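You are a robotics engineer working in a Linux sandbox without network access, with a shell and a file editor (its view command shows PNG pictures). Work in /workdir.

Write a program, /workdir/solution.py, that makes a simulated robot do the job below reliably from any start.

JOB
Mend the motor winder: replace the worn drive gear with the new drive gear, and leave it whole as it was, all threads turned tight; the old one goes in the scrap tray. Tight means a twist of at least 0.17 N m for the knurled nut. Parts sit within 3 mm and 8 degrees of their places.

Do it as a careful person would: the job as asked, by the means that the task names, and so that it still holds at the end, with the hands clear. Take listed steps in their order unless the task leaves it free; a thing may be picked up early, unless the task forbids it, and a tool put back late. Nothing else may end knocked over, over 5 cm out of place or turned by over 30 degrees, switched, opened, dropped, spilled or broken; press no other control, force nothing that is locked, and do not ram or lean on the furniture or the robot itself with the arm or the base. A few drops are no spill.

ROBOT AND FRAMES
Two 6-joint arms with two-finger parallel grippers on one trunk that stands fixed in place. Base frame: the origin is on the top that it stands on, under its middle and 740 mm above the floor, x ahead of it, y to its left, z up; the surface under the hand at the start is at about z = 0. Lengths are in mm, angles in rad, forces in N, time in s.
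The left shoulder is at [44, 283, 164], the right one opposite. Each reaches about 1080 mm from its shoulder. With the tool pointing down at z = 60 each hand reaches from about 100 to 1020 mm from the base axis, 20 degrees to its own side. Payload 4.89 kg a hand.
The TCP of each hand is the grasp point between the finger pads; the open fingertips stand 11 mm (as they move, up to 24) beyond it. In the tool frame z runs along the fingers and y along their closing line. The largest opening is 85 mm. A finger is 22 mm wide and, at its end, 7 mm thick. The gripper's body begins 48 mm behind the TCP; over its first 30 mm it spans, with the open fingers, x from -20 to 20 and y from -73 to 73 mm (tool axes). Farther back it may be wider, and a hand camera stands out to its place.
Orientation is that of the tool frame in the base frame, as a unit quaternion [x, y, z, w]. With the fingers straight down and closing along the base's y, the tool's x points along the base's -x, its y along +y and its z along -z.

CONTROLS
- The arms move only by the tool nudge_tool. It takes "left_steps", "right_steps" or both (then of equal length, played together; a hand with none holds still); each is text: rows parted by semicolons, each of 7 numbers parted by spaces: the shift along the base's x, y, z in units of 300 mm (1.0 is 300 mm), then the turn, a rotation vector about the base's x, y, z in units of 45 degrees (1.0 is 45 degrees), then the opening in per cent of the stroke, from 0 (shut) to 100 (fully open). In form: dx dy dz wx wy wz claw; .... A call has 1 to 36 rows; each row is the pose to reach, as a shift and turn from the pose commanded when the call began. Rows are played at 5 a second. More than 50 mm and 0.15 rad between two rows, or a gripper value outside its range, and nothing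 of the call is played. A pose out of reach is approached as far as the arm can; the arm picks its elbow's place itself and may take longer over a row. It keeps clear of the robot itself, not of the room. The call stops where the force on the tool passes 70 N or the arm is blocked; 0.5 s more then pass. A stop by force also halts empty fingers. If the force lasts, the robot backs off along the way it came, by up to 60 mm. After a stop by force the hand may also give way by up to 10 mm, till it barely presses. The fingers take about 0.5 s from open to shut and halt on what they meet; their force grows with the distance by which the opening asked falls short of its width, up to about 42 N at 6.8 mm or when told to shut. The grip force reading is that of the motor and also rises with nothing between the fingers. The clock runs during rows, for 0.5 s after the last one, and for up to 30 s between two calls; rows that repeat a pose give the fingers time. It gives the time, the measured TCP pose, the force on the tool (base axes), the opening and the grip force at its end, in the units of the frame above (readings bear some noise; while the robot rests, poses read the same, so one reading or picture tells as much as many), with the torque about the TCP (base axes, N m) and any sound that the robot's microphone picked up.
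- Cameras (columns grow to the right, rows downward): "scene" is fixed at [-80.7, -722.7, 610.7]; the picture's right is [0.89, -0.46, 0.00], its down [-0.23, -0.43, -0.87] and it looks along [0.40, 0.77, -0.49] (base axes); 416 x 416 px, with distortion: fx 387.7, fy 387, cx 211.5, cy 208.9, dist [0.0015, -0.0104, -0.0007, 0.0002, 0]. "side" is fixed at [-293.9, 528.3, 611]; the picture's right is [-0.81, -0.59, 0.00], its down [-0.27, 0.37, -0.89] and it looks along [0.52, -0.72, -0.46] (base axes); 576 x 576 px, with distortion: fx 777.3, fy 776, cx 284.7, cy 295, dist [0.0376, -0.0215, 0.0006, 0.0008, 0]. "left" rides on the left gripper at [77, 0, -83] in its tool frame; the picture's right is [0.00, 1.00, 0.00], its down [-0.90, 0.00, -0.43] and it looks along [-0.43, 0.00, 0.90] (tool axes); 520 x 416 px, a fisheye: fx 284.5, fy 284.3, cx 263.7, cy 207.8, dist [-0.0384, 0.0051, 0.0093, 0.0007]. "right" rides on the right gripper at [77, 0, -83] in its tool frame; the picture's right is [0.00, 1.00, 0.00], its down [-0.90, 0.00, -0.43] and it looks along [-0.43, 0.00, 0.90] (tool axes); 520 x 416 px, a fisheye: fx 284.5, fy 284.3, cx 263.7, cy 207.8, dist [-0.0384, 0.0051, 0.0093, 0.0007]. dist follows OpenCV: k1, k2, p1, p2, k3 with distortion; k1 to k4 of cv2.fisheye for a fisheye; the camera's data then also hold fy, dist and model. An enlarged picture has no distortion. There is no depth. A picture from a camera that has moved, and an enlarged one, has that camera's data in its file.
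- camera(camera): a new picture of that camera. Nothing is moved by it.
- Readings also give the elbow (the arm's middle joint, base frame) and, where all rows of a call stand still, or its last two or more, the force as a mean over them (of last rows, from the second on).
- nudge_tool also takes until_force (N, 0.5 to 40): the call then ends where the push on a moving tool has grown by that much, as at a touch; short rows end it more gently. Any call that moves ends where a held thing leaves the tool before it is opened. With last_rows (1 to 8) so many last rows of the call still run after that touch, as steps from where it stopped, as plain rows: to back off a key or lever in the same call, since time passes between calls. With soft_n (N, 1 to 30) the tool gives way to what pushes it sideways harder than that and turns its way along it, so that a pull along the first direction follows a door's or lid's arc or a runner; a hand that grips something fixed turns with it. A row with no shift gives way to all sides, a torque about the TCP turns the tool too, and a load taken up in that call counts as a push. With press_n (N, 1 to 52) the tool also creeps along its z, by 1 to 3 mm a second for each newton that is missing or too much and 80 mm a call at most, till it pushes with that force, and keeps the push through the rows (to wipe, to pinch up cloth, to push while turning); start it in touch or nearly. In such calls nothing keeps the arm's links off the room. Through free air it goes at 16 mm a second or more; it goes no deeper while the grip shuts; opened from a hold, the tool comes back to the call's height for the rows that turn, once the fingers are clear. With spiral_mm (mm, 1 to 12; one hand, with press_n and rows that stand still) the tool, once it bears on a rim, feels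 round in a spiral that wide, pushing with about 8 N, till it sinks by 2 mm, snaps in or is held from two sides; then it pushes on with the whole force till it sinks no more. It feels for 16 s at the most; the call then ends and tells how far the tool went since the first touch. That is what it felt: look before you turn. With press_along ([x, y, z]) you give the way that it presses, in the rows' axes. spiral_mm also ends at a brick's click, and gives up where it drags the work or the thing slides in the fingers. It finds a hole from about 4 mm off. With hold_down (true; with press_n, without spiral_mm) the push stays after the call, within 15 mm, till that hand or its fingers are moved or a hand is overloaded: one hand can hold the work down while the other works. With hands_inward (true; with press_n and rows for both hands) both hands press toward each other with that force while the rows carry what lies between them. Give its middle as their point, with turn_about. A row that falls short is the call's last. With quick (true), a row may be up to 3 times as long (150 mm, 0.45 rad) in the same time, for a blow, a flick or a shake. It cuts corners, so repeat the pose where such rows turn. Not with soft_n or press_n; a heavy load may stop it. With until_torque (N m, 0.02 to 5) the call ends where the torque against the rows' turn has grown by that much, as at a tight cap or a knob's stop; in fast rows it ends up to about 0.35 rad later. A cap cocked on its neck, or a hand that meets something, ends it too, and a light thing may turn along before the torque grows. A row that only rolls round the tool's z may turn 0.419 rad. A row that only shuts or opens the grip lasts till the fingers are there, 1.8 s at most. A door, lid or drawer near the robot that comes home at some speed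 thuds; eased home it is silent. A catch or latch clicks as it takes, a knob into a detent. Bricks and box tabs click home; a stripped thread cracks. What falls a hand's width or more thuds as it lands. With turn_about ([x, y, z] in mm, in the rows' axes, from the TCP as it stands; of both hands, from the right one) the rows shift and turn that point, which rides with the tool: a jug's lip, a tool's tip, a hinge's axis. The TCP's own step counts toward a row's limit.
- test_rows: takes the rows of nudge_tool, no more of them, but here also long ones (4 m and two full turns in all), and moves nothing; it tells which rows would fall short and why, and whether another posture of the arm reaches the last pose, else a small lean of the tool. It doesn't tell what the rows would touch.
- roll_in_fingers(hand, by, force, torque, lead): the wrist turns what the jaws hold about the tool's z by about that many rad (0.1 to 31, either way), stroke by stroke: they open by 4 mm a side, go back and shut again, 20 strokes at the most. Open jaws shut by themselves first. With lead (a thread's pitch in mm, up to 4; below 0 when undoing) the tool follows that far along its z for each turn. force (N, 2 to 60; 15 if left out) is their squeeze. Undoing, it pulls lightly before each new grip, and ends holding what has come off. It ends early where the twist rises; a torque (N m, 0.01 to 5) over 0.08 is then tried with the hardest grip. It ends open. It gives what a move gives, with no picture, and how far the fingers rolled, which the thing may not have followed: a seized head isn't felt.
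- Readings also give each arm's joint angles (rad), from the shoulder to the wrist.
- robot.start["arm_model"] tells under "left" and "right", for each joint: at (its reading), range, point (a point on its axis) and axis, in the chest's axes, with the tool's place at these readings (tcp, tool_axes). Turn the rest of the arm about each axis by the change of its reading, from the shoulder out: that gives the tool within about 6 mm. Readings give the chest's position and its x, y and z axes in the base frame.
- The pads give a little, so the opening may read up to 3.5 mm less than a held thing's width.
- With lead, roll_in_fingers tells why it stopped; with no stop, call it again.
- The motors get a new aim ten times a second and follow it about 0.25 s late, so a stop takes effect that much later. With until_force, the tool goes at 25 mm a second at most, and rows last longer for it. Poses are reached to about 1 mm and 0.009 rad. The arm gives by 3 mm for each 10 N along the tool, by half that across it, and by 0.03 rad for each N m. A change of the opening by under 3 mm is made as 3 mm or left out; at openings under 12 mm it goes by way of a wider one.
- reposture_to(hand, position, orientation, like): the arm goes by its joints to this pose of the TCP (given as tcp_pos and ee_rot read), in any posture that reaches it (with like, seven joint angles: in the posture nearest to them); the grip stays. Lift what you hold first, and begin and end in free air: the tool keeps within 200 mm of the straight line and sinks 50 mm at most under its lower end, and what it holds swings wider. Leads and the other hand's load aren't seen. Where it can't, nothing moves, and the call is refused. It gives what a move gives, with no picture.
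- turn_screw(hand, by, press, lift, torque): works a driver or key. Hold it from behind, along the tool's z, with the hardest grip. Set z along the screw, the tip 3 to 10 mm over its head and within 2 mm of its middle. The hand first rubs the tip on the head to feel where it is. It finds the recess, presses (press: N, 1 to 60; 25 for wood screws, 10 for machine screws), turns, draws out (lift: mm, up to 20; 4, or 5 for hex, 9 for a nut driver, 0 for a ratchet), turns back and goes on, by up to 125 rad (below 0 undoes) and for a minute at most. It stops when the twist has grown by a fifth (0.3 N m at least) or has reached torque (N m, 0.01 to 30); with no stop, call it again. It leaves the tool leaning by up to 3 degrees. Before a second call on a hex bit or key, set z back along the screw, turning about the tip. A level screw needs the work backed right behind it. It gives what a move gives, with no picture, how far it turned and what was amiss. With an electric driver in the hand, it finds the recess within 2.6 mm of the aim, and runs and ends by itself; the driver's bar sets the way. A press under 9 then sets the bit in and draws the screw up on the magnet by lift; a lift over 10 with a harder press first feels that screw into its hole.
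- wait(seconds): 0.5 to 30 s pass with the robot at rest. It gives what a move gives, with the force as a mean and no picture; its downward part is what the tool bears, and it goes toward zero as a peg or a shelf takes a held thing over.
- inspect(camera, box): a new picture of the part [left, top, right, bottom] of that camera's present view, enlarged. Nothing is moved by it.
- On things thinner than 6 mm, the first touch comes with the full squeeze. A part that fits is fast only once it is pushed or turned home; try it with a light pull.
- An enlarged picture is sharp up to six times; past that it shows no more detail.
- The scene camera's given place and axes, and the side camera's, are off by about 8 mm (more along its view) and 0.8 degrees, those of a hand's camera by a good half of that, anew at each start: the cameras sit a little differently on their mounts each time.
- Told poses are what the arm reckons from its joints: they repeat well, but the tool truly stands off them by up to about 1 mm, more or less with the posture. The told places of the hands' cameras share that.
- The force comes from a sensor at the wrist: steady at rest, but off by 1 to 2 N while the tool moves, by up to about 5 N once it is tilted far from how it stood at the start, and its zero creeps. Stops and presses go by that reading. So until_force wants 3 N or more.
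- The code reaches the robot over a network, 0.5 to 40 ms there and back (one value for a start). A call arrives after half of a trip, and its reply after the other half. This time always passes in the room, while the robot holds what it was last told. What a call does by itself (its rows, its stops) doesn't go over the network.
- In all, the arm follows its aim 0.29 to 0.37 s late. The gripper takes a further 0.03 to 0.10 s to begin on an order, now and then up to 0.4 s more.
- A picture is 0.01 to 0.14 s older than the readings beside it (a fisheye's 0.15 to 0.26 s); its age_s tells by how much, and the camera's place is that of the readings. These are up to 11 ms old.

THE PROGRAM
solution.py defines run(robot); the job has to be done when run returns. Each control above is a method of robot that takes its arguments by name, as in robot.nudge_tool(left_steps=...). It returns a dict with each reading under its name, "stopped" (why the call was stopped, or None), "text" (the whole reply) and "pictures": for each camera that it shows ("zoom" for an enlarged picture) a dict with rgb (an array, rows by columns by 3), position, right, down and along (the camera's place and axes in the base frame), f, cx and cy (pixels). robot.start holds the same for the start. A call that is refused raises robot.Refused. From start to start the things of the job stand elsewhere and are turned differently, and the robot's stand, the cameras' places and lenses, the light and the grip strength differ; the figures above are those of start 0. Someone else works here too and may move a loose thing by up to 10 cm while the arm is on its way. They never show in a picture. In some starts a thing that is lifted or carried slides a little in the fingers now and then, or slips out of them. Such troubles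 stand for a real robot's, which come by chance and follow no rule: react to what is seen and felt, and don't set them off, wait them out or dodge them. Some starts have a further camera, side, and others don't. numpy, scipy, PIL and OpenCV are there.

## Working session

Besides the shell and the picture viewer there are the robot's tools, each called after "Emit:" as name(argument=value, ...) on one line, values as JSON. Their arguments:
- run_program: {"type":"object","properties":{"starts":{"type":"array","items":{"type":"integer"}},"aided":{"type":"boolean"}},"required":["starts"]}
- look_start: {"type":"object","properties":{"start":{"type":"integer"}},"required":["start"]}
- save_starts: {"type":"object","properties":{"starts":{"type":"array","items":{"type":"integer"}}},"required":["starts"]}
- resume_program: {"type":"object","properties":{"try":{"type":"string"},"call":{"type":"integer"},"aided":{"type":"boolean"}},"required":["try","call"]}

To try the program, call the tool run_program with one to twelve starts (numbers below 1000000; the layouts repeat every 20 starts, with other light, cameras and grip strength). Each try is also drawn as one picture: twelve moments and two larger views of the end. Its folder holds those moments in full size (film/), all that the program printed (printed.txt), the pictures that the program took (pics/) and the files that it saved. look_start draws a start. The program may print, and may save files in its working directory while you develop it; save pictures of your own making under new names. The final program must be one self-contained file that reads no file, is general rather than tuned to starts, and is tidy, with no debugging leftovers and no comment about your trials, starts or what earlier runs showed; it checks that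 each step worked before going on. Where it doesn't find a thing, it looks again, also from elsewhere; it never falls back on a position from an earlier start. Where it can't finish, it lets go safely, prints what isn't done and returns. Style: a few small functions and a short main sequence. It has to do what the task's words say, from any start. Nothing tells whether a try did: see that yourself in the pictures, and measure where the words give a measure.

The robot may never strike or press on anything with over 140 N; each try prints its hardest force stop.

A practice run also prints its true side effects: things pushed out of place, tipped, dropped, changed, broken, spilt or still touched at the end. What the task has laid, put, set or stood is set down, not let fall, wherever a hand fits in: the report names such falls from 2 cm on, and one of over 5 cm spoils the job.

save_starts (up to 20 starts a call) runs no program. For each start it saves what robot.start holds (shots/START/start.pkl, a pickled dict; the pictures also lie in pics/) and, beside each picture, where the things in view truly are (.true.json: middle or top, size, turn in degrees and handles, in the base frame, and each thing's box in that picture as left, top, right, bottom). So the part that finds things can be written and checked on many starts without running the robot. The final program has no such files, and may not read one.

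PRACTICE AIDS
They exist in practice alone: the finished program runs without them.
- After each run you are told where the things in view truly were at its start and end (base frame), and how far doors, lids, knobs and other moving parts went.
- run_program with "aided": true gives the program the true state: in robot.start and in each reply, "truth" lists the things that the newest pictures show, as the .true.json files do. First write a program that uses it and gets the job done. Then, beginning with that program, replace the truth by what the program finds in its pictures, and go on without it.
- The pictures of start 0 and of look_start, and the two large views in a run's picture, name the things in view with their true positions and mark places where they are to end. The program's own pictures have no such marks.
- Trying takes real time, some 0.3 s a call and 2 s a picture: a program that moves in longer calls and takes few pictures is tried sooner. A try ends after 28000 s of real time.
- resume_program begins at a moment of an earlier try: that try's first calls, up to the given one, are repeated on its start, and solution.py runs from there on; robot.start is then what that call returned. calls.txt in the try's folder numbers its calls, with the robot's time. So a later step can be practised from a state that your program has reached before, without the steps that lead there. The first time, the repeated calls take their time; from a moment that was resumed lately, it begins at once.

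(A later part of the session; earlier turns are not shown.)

```bash
cd /workdir; python3 -c "
import pickle,json
for s in range(20):
    d=pickle.load(open(f'shots/{s}/start.pkl','rb'))
    print(s,{c:(p['rgb'].shape[:2],round(p['f']),p['model'],[round(x) for x in p['position']]) for c,p in d['pictures'].items()},d.get('head pan, tilt'))
print(pickle.load(open(f'shots/5/start.pkl','rb'))['text'])
"
python3 - <<'E'
import pickle,cv2,numpy as np
ims=[]
for s in range(20):
    d=pickle.load(open(f'/workdir/shots/{s}/start.pkl','rb'))
    c=[k for k in d['pictures'] if k not in('left','right','side')][0]
    im=cv2.resize(d['pictures'][c]['rgb'],(400,400))
    cv2.putText(im,f'{s} {c}',(5,20),0,0.7,(255,0,0),2)
    ims.append(im)
M=np.vstack([np.hstack(ims[i*5:i*5+5]) for i in range(4)])
cv2.imwrite('/workdir/m_scene.png',M[...,::-1])
E
```

```text
0 {'scene': ((416, 416), 388, 'radial', [-81, -723, 611]), 'right': ((416, 520), 284, 'fisheye', [406, -286, 428]), 'left': ((416, 520), 284, 'fisheye', [433, 233, 476]), 'side': ((576, 576), 777, 'radial', [-294, 528, 611])} None
1 {'scene': ((416, 416), 546, 'radial', [379, -740, 648]), 'right': ((416, 520), 284, 'fisheye', [372, -151, 484]), 'left': ((416, 520), 284, 'fisheye', [451, 192, 414]), 'side': ((576, 576), 581, 'radial', [-35, -50, 1024])} None
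2 {'scene': ((416, 416), 561, 'radial', [-60, -840, 821]), 'right': ((416, 520), 284, 'fisheye', [311, 28, 449]), 'left': ((416, 520), 284, 'fisheye', [373, 506, 426]), 'side': ((576, 576), 777, 'radial', [-249, -1590, 1280])} None
3 {'scene': ((416, 416), 561, 'radial', [98, 489, 843]), 'right': ((416, 520), 284, 'fisheye', [389, -92, 443]), 'left': ((416, 520), 284, 'fisheye', [422, 256, 441]), 'side': ((576, 576), 625, 'radial', [32, -408, 848])} None
4 {'scene': ((416, 416), 561, 'radial', [452, -461, 668]), 'right': ((416, 520), 284, 'fisheye', [482, -2, 403]), 'left': ((416, 520), 284, 'fisheye', [367, 418, 464]), 'side': ((576, 576), 516, 'radial', [-108, 672, 682])} None
5 {'scene': ((416, 416), 195, 'radial', [-100, -7, 829]), 'right': ((416, 520), 284, 'fisheye', [437, -227, 412]), 'left': ((416, 520), 284, 'fisheye', [456, 174, 385]), 'side': ((576, 576), 555, 'radial', [315, -728, 612])} [-0.11, 1.19]
6 {'scene': ((416, 416), 414, 'radial', [-117, 100, 969]), 'right': ((416, 520), 284, 'fisheye', [450, -195, 406]), 'left': ((416, 520), 284, 'fisheye', [414, 271, 462]), 'side': ((576, 576), 756, 'radial', [448, -442, 854])} None
7 {'scene': ((416, 416), 193, 'radial', [-89, 0, 837]), 'right': ((416, 520), 284, 'fisheye', [420, -261, 449]), 'left': ((416, 520), 284, 'fisheye', [501, 276, 432]), 'side': ((576, 576), 581, 'radial', [319, -745, 650])} [0.002, 1.063]
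8 {'scene': ((416, 416), 561, 'radial', [188, 512, 857]), 'right': ((416, 520), 284, 'fisheye', [436, -228, 438]), 'left': ((416, 520), 284, 'fisheye', [450, 192, 411]), 'side': ((576, 576), 590, 'radial', [-80, -93, 960])} None
9 {'scene': ((416, 416), 418, 'radial', [-46, 117, 974]), 'right': ((416, 520), 284, 'fisheye', [432, -236, 403]), 'left': ((416, 520), 284, 'fisheye', [429, 241, 425]), 'side': ((576, 576), 684, 'radial', [508, -110, 974])} None
10 {'scene': ((416, 416), 439, 'radial', [-62, -222, 868]), 'right': ((416, 520), 284, 'fisheye', [482, -39, 403]), 'left': ((416, 520), 284, 'fisheye', [390, 462, 447]), 'side': ((576, 576), 740, 'radial', [29, 703, 777])} None
11 {'scene': ((416, 416), 561, 'radial', [275, -915, 965]), 'right': ((416, 520), 284, 'fisheye', [450, -184, 453]), 'left': ((416, 520), 284, 'fisheye', [430, 239, 481]), 'side': ((576, 576), 607, 'radial', [-71, -127, 1008])} None
12 {'scene': ((416, 416), 525, 'radial', [305, -652, 744]), 'right': ((416, 520), 284, 'fisheye', [431, -237, 411]), 'left': ((416, 520), 284, 'fisheye', [449, 194, 394]), 'side': ((576, 576), 623, 'radial', [-91, 31, 979])} None
13 {'scene': ((416, 416), 514, 'radial', [-113, -224, 901]), 'right': ((416, 520), 284, 'fisheye', [394, -63, 478]), 'left': ((416, 520), 284, 'fisheye', [479, 469, 413]), 'side': ((576, 576), 777, 'radial', [-404, -578, 1495])} None
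14 {'scene': ((416, 416), 223, 'radial', [-101, 10, 828]), 'right': ((416, 520), 284, 'fisheye', [449, -198, 480]), 'left': ((416, 520), 284, 'fisheye', [505, 306, 394]), 'side': ((576, 576), 777, 'radial', [366, -612, 731])} [0.159, 1.201]
15 {'scene': ((416, 416), 561, 'radial', [22, 455, 883]), 'right': ((416, 520), 284, 'fisheye', [416, -267, 447]), 'left': ((416, 520), 284, 'fisheye', [422, 257, 485]), 'side': ((576, 576), 764, 'radial', [89, -493, 884])} None
16 {'scene': ((416, 416), 399, 'radial', [290, -694, 680]), 'right': ((416, 520), 284, 'fisheye', [446, -201, 470]), 'left': ((416, 520), 284, 'fisheye', [435, 229, 418]), 'side': ((576, 576), 614, 'radial', [-92, -95, 992])} None
17 {'scene': ((416, 416), 560, 'radial', [138, 473, 880]), 'right': ((416, 520), 284, 'fisheye', [480, -208, 430]), 'left': ((416, 520), 284, 'fisheye', [429, 241, 441]), 'side': ((576, 576), 759, 'radial', [-95, 33, 1345])} None
18 {'scene': ((416, 416), 475, 'radial', [-102, -269, 764]), 'right': ((416, 520), 284, 'fisheye', [308, 57, 477]), 'left': ((416, 520), 284, 'fisheye', [363, 498, 465]), 'side': ((576, 576), 777, 'radial', [570, -237, 762])} None
19 {'scene': ((416, 416), 561, 'radial', [461, 618, 722]), 'right': ((416, 520), 284, 'fisheye', [471, -263, 457]), 'left': ((416, 520), 284, 'fisheye', [446, 203, 433]), 'side': ((576, 576), 552, 'radial', [-4, 162, 976])} None
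time: 0.0
left_tcp_pos: [533.5, 174.8, 302.6]
left_ee_rot: [0.0, 1.0, 0.0, 0.0]
left_force: [0.0, 0.0, 0.0]
left_torque: [0.0, 0.0, 0.0]
left_opening: 85.3
left_finger_force: 0.0
left_joint angles: [0.223, 0.063, 0.0, 1.62, 1.682, 1.571, 0.223]
left_elbow: [84.0, 407.0, 588.0]
right_tcp_pos: [512.9, -227.2, 330.0]
right_ee_rot: [-0.001, 1.0, 0.001, 0.001]
right_force: [0.0, 0.0, 0.0]
right_torque: [0.0, 0.0, 0.0]
right_opening: 85.3
right_finger_force: 0.0
right_joint angles: [0.126, -0.044, 0.0, 1.656, 1.614, 1.569, 0.126]
right_elbow: [41.1, -415.0, 589.0]
chest position: [0.0, -0.1, 164.1]
chest axes: [[1.0, -0.0002, 0.0], [0.0002, 1.0, 0.0], [0.0, 0.0, 1.0]]
head pan, tilt: [-0.11, 1.19]
```

View /workdir/m_scene.png

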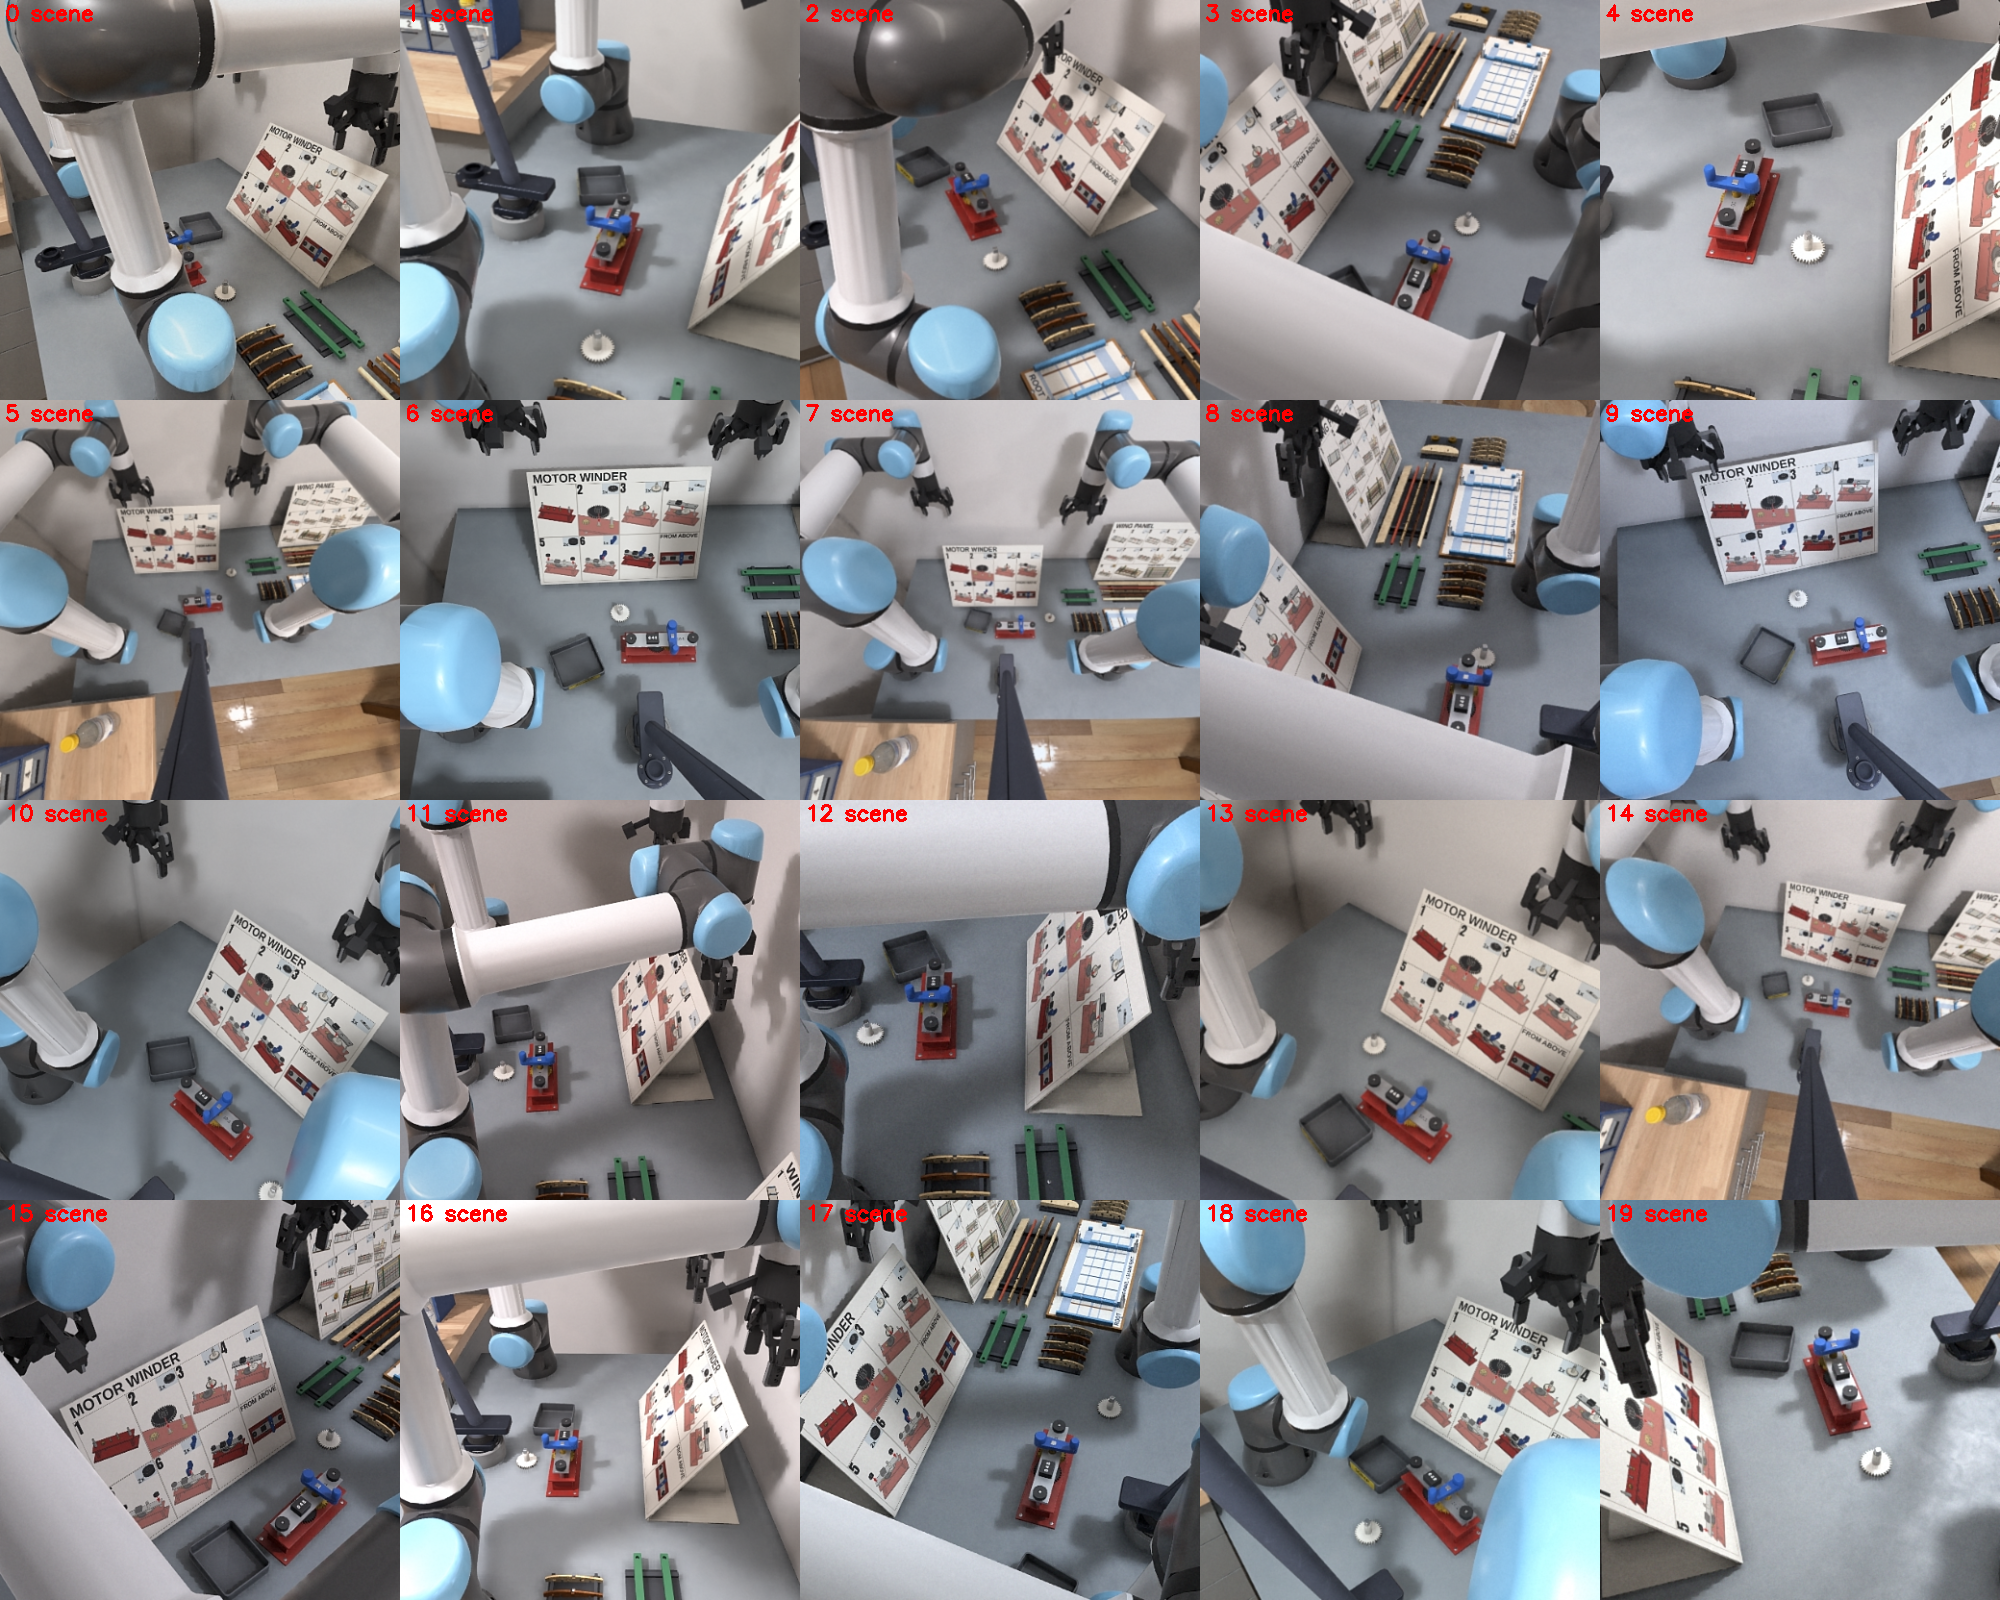

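```bash
cd /workdir; cat > lib0.py <<'E'
import numpy as np, cv2, pickle
from scipy.spatial.transform import Rotation as Rot
DOWN = Rot.from_quat([0,1,0,0])
def ori(yaw=0,pitch=0):
    return Rot.from_euler('z',yaw,degrees=True)*Rot.from_euler('y',pitch,degrees=True)*DOWN
class Arm:
    def __init__(s,robot,side):
        s.r=robot; s.side=side; s.last=robot.start
        s.p=np.array(robot.start[side+'_tcp_pos'],float); s.R=Rot.from_quat(robot.start[side+'_ee_rot']); s.g=100*min(1,robot.start[side+'_opening']/85)
    def rows(s,p,R,g,step=45,astep=0.14,hold=0):
        d=np.array(p,float)-s.p; w=(R*s.R.inv()).as_rotvec()
        n=max(1,int(np.ceil(max(np.linalg.norm(d)/step,np.linalg.norm(w)/astep))))
        fr=[(i+1)/n for i in range(n)]+[1]*hold
        return ';'.join(' '.join('%.5f'%v for v in [*(d*f/300),*(w*f/(np.pi/4)),g]) for f in fr)
    def go(s,p=None,R=None,g=None,step=45,astep=.14,hold=0,**kw):
        p=s.p if p is None else np.array(p,float); R=s.R if R is None else R; g=s.g if g is None else g
        o=s.r.nudge_tool(**{s.side+'_steps':s.rows(p,R,g,step,astep,hold)},**kw)
        s.p,s.R,s.g=p,R,g; s.last=o
        if o['stopped']:
            print('STOPPED',o['stopped']); s.sync(o)
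        return o
    def sync(s,o):
        s.p=np.array(o[s.side+'_tcp_pos'],float); s.R=Rot.from_quat(o[s.side+'_ee_rot'])
E
cat > ex1.py <<'E'
def run(robot):
    a=Arm(robot,'right')
    o=a.go([400,60,400],ori(0,0))
    print(o['text']); print(o['pictures'].keys())
    o=a.go([330,66,300],ori(0,-25))
    o=robot.camera(camera='right'); print(o['text'])
    for box in ([0,0,260,208],[260,0,520,208],[130,50,390,258]):
        o=robot.inspect(camera='right',box=box); print(o['text']); print({k:(v if k!='rgb' else v.shape) for k,v in o['pictures']['zoom'].items()})
    o=a.go([252,60,220],ori(0,0))
    o=a.go([252,60,150],ori(0,0))
    o=a.go([252,60,150],ori(90,0))
    o=a.go([252,60,150],ori(180,0))
    print(o['text'])
E
cat lib0.py ex1.py > solution.py
```

```text
(no output)
```

Emit:
run_program(starts=[4], aided=true)

```text
start 4: the program ran to its end; ended at 12 s after 10 calls; force stops 0; side effects: none; picture: runs/002_start4/film.png
truly, at the start (base frame, mm): double gear middle [252.0, 70.0, 56.0], turned -90.0 degrees; new drive gear middle [362.0, 8.0, 22.0], turned 39.0 degrees; winder cover middle [252.0, 60.0, 76.0], turned -90.0 degrees; winder crank middle [247.0, 38.0, 104.0], turned 180.0 degrees; knurled nut middle [252.0, 132.0, 77.0], turned -90.0 degrees; knurled nut middle [252.0, -12.0, 77.0], turned -90.0 degrees; worn drive gear middle [252.0, 38.0, 77.0], turned -90.0 degrees; scrap tray top [290.0, 279.0, 4.0], turned -155.0 degrees; winder leaflet middle [581.0, 66.0, 133.0], turned -87.0 degrees; clamp bar middle [457.0, -265.0, 16.0], turned 0.0 degrees; scrap tray middle [290.0, 279.0, 15.0], turned -155.0 degrees; winding hook middle [252.0, 102.0, 38.0], turned to 0.0 degrees (shut 0.0, open 360.0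); clamp bar middle [407.0, -265.0, 16.0], turned 0.0 degrees
truly, at the end (base frame, mm): double gear middle [252.0, 70.0, 56.0], turned -90.0 degrees; new drive gear middle [362.0, 8.0, 22.0], turned 39.0 degrees; winder cover middle [252.0, 60.0, 76.0], turned -90.0 degrees; winder crank middle [247.0, 38.0, 104.0], turned 180.0 degrees; knurled nut middle [252.0, 132.0, 77.0], turned -90.0 degrees; knurled nut middle [252.0, -12.0, 77.0], turned -90.0 degrees; worn drive gear middle [252.0, 38.0, 77.0], turned -90.0 degrees; scrap tray top [290.0, 279.0, 4.0], turned -155.0 degrees; scrap tray middle [290.0, 279.0, 15.0], turned -155.0 degrees; wing rib middle [292.0, -228.0, 18.0], turned -90.0 degrees; winder leaflet middle [581.0, 66.0, 133.0], turned -87.0 degrees; root rib middle [292.0, -255.0, 18.0], turned -90.0 degrees; wing rib middle [292.0, -282.0, 18.0], turned -90.0 degrees; clamp bar middle [407.0, -265.0, 16.0], turned 0.0 degrees; root rib middle [292.0, -309.0, 18.0], turned -90.0 degrees; clamp bar middle [457.0, -265.0, 16.0], turned 0.0 degrees
truly, parts that move: winding hook turns from 0 (shut) to 360 (open) degrees: 0 at the start, 0 to 0 on the way, 0 at the end
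time: 1.8
left_tcp_pos: [443.4, 416.7, 381.8]
left_ee_rot: [0.001, 1.0, -0.001, -0.001]
left_force: [0.0, -0.1, -0.2]
left_torque: [0.02, 0.0, 0.0]
left_opening: 85.1
left_finger_force: 0.1
left_joint angles: [-0.349, -0.307, 0.0, 1.737, 1.429, 1.571, -0.351]
left_elbow: [-58.1, 368.9, 569.1]
right_tcp_pos: [399.3, 60.4, 400.4]
right_ee_rot: [0.0, 1.0, 0.0, 0.002]
right_force: [-0.3, -0.6, 0.1]
right_torque: [0.1, -0.06, 0.0]
right_opening: 85.1
right_finger_force: 0.0
right_joint angles: [0.726, 0.202, 0.0, 1.211, 1.414, 1.573, 0.728]
right_elbow: [119.0, -358.1, 580.1]
right joints allow a turn about the tool's z of: [2.269, -3.665]
chest position: [0.1, 0.1, 163.8]
chest axes: [[1.0, 0.0, 0.0], [0.0, 1.0, 0.0], [0.0, 0.0, 1.0]]
dict_keys([])
taken
0.85 times; it has an f, cx and cy of its own
{'position': array([223.2,  66.4, 342.1]), 'right': array([ 0.0025,  1.    , -0.001 ]), 'down': array([ 0.636 , -0.0008,  0.7717]), 'along': array([ 0.7717, -0.0025, -0.636 ]), 'f': 242.4, 'cx': 519.6, 'cy': 519.6, 'age_s': 0.245, 'rgb': (520, 520, 3)}
0.85 times; it has an f, cx and cy of its own
{'position': array([223.2,  66.4, 342.1]), 'right': array([ 0.0025,  1.    , -0.001 ]), 'down': array([ 0.636 , -0.0008,  0.7717]), 'along': array([ 0.7717, -0.0025, -0.636 ]), 'f': 240.7, 'cx': 3.7, 'cy': 515.9, 'age_s': 0.228, 'rgb': (520, 520, 3)}
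1.60 times; it has an f, cx and cy of its own
{'position': array([223.2,  66.4, 342.1]), 'right': array([ 2.4e-03,  1.0e+00, -9.0e-04]), 'down': array([ 0.6361, -0.0008,  0.7717]), 'along': array([ 0.7717, -0.0024, -0.6361]), 'f': 455.3, 'cx': 268.7, 'cy': 374.1, 'age_s': 0.244, 'rgb': (520, 520, 3)}
time: 12.0
left_tcp_pos: [443.5, 416.7, 381.9]
left_ee_rot: [0.001, 1.0, -0.001, -0.001]
left_force: [-0.2, 0.1, -0.1]
left_torque: [-0.01, -0.02, 0.0]
left_opening: 85.1
left_finger_force: 0.0
left_joint angles: [-0.349, -0.307, 0.0, 1.737, 1.429, 1.571, -0.351]
left_elbow: [-58.0, 370.1, 568.9]
right_tcp_pos: [251.7, 60.3, 149.9]
right_ee_rot: [1.0, -0.001, -0.002, 0.001]
right_force: [-0.2, -0.6, 0.1]
right_torque: [0.09, -0.02, 0.0]
right_opening: 85.1
right_finger_force: 0.2
right_joint angles: [0.929, 0.138, 0.0, 1.946, 2.082, 1.569, -2.211]
right_elbow: [89.8, -368.9, 585.1]
right joints allow a turn about the tool's z of: [5.236, -0.698]
chest position: [0.1, 0.1, 163.8]
chest axes: [[1.0, 0.0, 0.0], [0.0, 1.0, 0.0], [0.0, 0.0, 1.0]]
```

```bash
cd /workdir; ls -R runs/002_start4; cat runs/002_start4/calls.txt
```

```text
runs/002_start4:
calls.txt
film
film.png
pics
printed.txt
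solution.py

runs/002_start4/film:
00_0s.png
01_0s.png
02_6s.png
03_6s.png
04_6s.png
05_6s.png
06_12s.png
07_12s.png
08_12s.png
09_12s.png
10_12s.png
11_12s.png

runs/002_start4/pics:
000_left.json
000_left.png
000_right.json
000_right.png
000_scene.json
000_scene.png
000_side.json
000_side.png
003_right.json
003_right.png
004_zoom.json
004_zoom.png
005_zoom.json
005_zoom.png
006_zoom.json
006_zoom.png
1 1.8 s nudge_tool
2 3.2 s nudge_tool
3 3.3 s camera
4 3.3 s inspect
5 3.4 s inspect
6 3.4 s inspect
7 4.9 s nudge_tool
8 5.9 s nudge_tool
9 9.0 s nudge_tool
10 12.0 s nudge_tool
```

View /workdir/runs/002_start4/film.png

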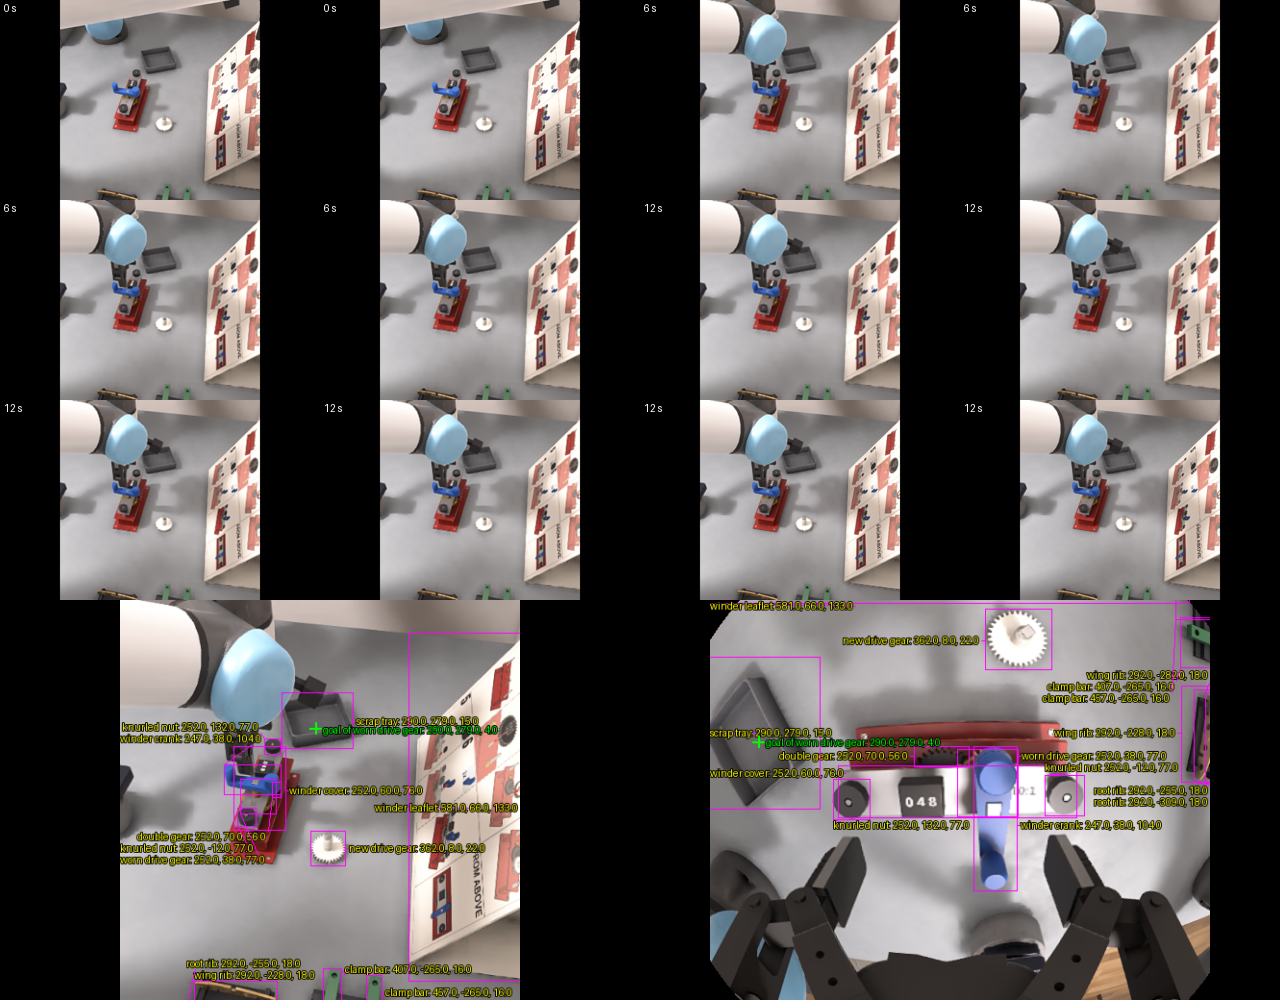

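View /workdir/runs/002_start4/pics/003_right.png

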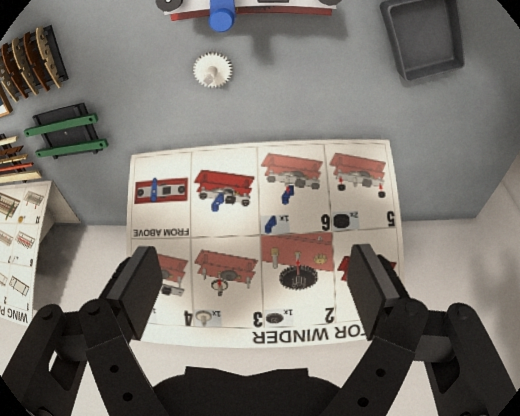

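```bash
cd /workdir; cat > ex1.py <<'E'
def run(robot):
    a=Arm(robot,'right')
    o=a.go([400,60,400],ori(0,0))
    o=a.go([400,66,240],ori(0,-28))
    o=robot.camera(camera='right')
    for y in (-60,66,190):
        a.go([430,y,210],ori(0,-28))
        robot.camera(camera='right')
        for bx in (140,260):
            for by in (70,190):
                robot.inspect(camera='right',box=[bx,by,bx+125,by+125])
    a.go([300,60,250],ori(0,0))
    for yaw in (0,90,180):
        a.go([252,60,150],ori(yaw,0)); robot.camera(camera='right')
        robot.inspect(camera='right',box=[130,70,390,330])
    a.go([252,60,200],ori(0,0))
    a.go([215,50,130],ori(0,-35)); robot.camera(camera='right')
    robot.inspect(camera='right',box=[130,70,390,330])
    a.go([215,50,200],ori(0,0))
    a.go([362,8,200],ori(0,0))
    a.go([362,8,70],ori(0,0));robot.camera(camera='right')
    robot.inspect(camera='right',box=[190,120,330,260])
E
cat lib0.py ex1.py > solution.py
```

```text
(no output)
```

Emit:
run_program(starts=[4], aided=true)

```text
start 4: the program ran to its end; ended at 29 s after 40 calls; force stops 0; side effects: none; picture: runs/003_start4/film.png
truly, at the start (base frame, mm): double gear middle [252.0, 70.0, 56.0], turned -90.0 degrees; new drive gear middle [362.0, 8.0, 22.0], turned 39.0 degrees; winder cover middle [252.0, 60.0, 76.0], turned -90.0 degrees; winder crank middle [247.0, 38.0, 104.0], turned 180.0 degrees; knurled nut middle [252.0, 132.0, 77.0], turned -90.0 degrees; knurled nut middle [252.0, -12.0, 77.0], turned -90.0 degrees; worn drive gear middle [252.0, 38.0, 77.0], turned -90.0 degrees; scrap tray top [290.0, 279.0, 4.0], turned -155.0 degrees; winder leaflet middle [581.0, 66.0, 133.0], turned -87.0 degrees; clamp bar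 middle [457.0, -265.0, 16.0], turned 0.0 degrees; scrap tray middle [290.0, 279.0, 15.0], turned -155.0 degrees; winding hook middle [252.0, 102.0, 38.0], turned to 0.0 degrees (shut 0.0, open 360.0); clamp bar middle [407.0, -265.0, 16.0], turned 0.0 degrees
truly, at the end (base frame, mm): double gear middle [252.0, 70.0, 56.0], turned -90.0 degrees; new drive gear middle [362.0, 8.0, 22.0], turned 39.0 degrees; winder cover middle [252.0, 60.0, 76.0], turned -90.0 degrees; winder crank middle [247.0, 38.0, 104.0], turned 180.0 degrees; knurled nut middle [252.0, 132.0, 77.0], turned -90.0 degrees; knurled nut middle [252.0, -12.0, 77.0], turned -90.0 degrees; worn drive gear middle [252.0, 38.0, 77.0], turned -90.0 degrees; scrap tray top [290.0, 279.0, 4.0], turned -155.0 degrees; winder leaflet middle [581.0, 66.0, 133.0], turned -87.0 degrees; wing rib middle [292.0, -228.0, 18.0], turned -90.0 degrees; root rib middle [292.0, -255.0, 18.0], turned -90.0 degrees; clamp bar middle [407.0, -265.0, 16.0], turned 0.0 degrees; scrap tray middle [290.0, 279.0, 15.0], turned -155.0 degrees; clamp bar middle [457.0, -265.0, 16.0], turned 0.0 degrees; wing rib middle [292.0, -282.0, 18.0], turned -90.0 degrees; root rib middle [292.0, -309.0, 18.0], turned -90.0 degrees
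truly, parts that move: winding hook turns from 0 (shut) to 360 (open) degrees: 0 at the start, 0 to 0 on the way, 0 at the end
```

```bash
cd /workdir; cat > mont.py <<'E'
import sys,cv2,numpy as np,glob,os
# mont.py out cols size [rot] files...
out=sys.argv[1]; cols=int(sys.argv[2]); S=int(sys.argv[3]); fs=sys.argv[4:]
rot=False
if fs[0]=='rot': rot=True; fs=fs[1:]
ims=[]
for f in fs:
    im=cv2.imread(f)
    if rot: im=im[::-1,::-1]
    k=S/max(im.shape[:2]); im=cv2.resize(im,None,fx=k,fy=k,interpolation=cv2.INTER_CUBIC if k>1 else cv2.INTER_AREA)
    c=np.zeros((S,S,3),np.uint8); c[:im.shape[0],:im.shape[1]]=im[:S,:S]
    p=f.split('/')
    cv2.putText(c,(p[1][:14]+' ' if len(p)>2 else '')+os.path.basename(f)[:-4],(4,16),0,0.5,(0,200,0),1); ims.append(c)
while len(ims)%cols: ims.append(np.zeros((S,S,3),np.uint8))
cv2.imwrite(out,np.vstack([np.hstack(ims[i:i+cols]) for i in range(0,len(ims),cols)]))
E
ls runs/003_start4/pics/*.png; P=runs/003_start4/pics; python3 mont.py m1.png 4 500 rot $(ls $P/*zoom.png | head -12)
```

```text
runs/003_start4/pics/000_left.png
runs/003_start4/pics/000_right.png
runs/003_start4/pics/000_scene.png
runs/003_start4/pics/000_side.png
runs/003_start4/pics/003_right.png
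runs/003_start4/pics/005_right.png
runs/003_start4/pics/006_zoom.png
runs/003_start4/pics/007_zoom.png
runs/003_start4/pics/008_zoom.png
runs/003_start4/pics/009_zoom.png
runs/003_start4/pics/012_right.png
runs/003_start4/pics/013_zoom.png
runs/003_start4/pics/014_zoom.png
runs/003_start4/pics/015_zoom.png
runs/003_start4/pics/016_zoom.png
runs/003_start4/pics/018_right.png
runs/003_start4/pics/019_zoom.png
runs/003_start4/pics/020_zoom.png
runs/003_start4/pics/021_zoom.png
runs/003_start4/pics/022_zoom.png
runs/003_start4/pics/025_right.png
runs/003_start4/pics/027_zoom.png
runs/003_start4/pics/029_right.png
runs/003_start4/pics/030_zoom.png
runs/003_start4/pics/033_right.png
runs/003_start4/pics/034_zoom.png
runs/003_start4/pics/038_right.png
runs/003_start4/pics/039_zoom.png
runs/003_start4/pics/044_right.png
runs/003_start4/pics/045_zoom.png
```

View /workdir/m1.png

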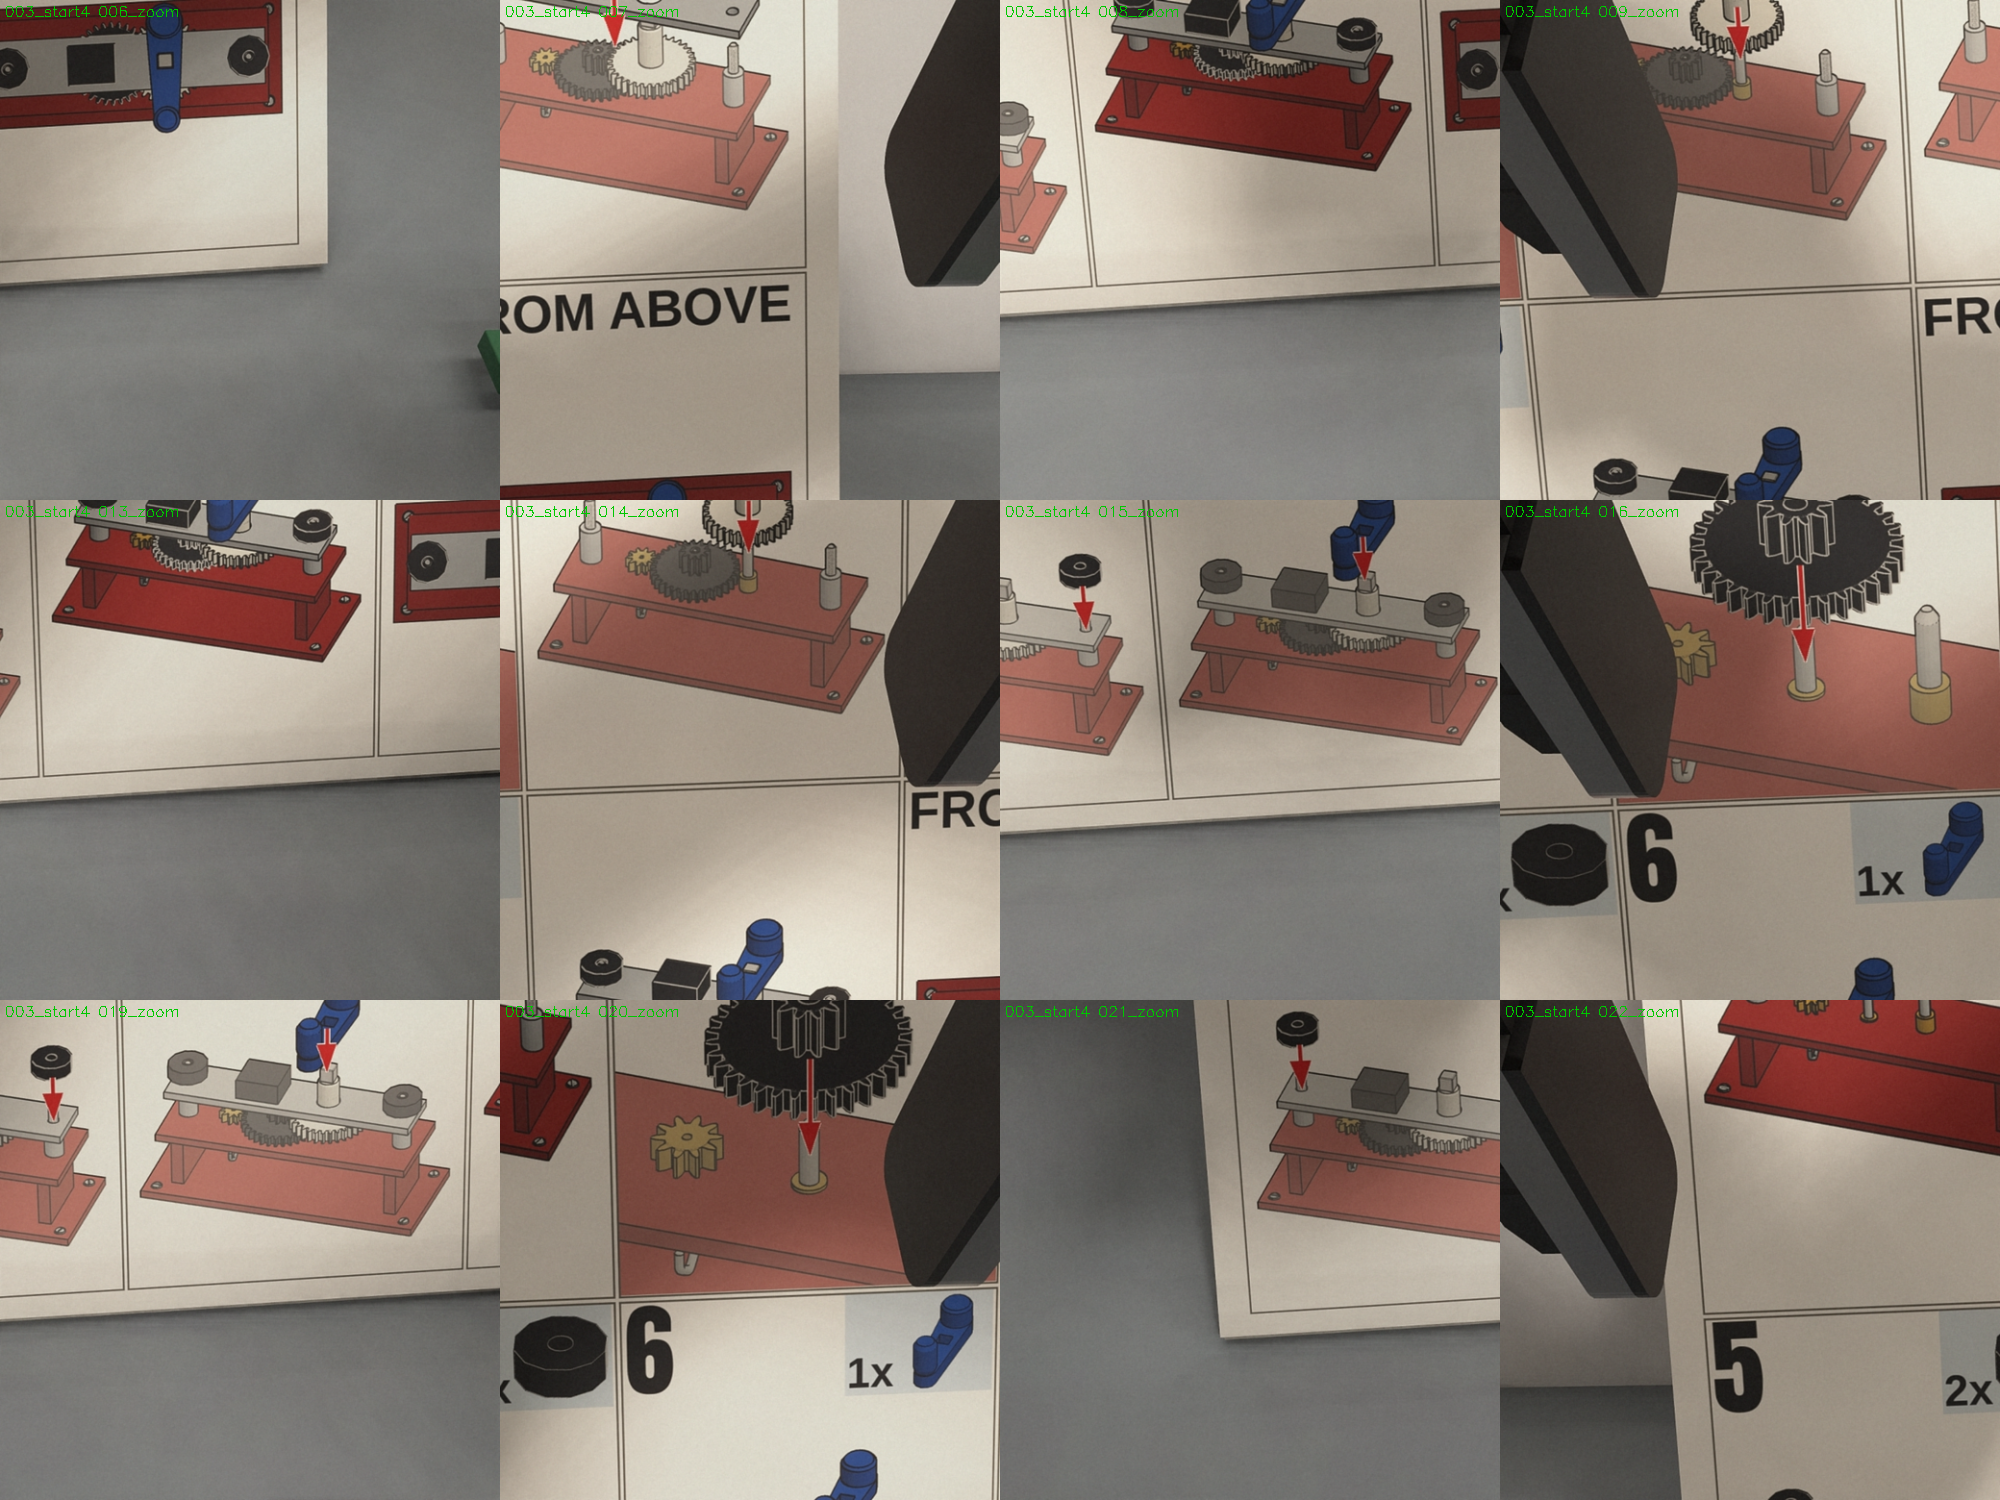

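```bash
cd /workdir; P=runs/003_start4/pics; python3 mont.py m1.png 3 600 $P/027_zoom.png $P/030_zoom.png $P/034_zoom.png $P/039_zoom.png $P/045_zoom.png $P/044_right.png; cat runs/003_start4/calls.txt | head -50
```

```text
1 1.7 s nudge_tool
2 3.1 s nudge_tool
3 3.1 s camera
4 4.4 s nudge_tool
5 4.4 s camera
6 4.5 s inspect
7 4.5 s inspect
8 4.6 s inspect
9 4.7 s inspect
10 5.9 s nudge_tool
11 5.9 s camera
12 6.0 s inspect
13 6.0 s inspect
14 6.1 s inspect
15 6.2 s inspect
16 7.5 s nudge_tool
17 7.6 s camera
18 7.6 s inspect
19 7.7 s inspect
20 7.8 s inspect
21 7.8 s inspect
22 9.6 s nudge_tool
23 10.9 s nudge_tool
24 10.9 s camera
25 11.0 s inspect
26 14.0 s nudge_tool
27 14.1 s camera
28 14.1 s inspect
29 17.2 s nudge_tool
30 17.2 s camera
31 17.2 s inspect
32 22.5 s nudge_tool
33 24.1 s nudge_tool
34 24.2 s camera
35 24.2 s inspect
36 25.9 s nudge_tool
37 27.3 s nudge_tool
38 28.5 s nudge_tool
39 28.6 s camera
40 28.6 s inspect
```

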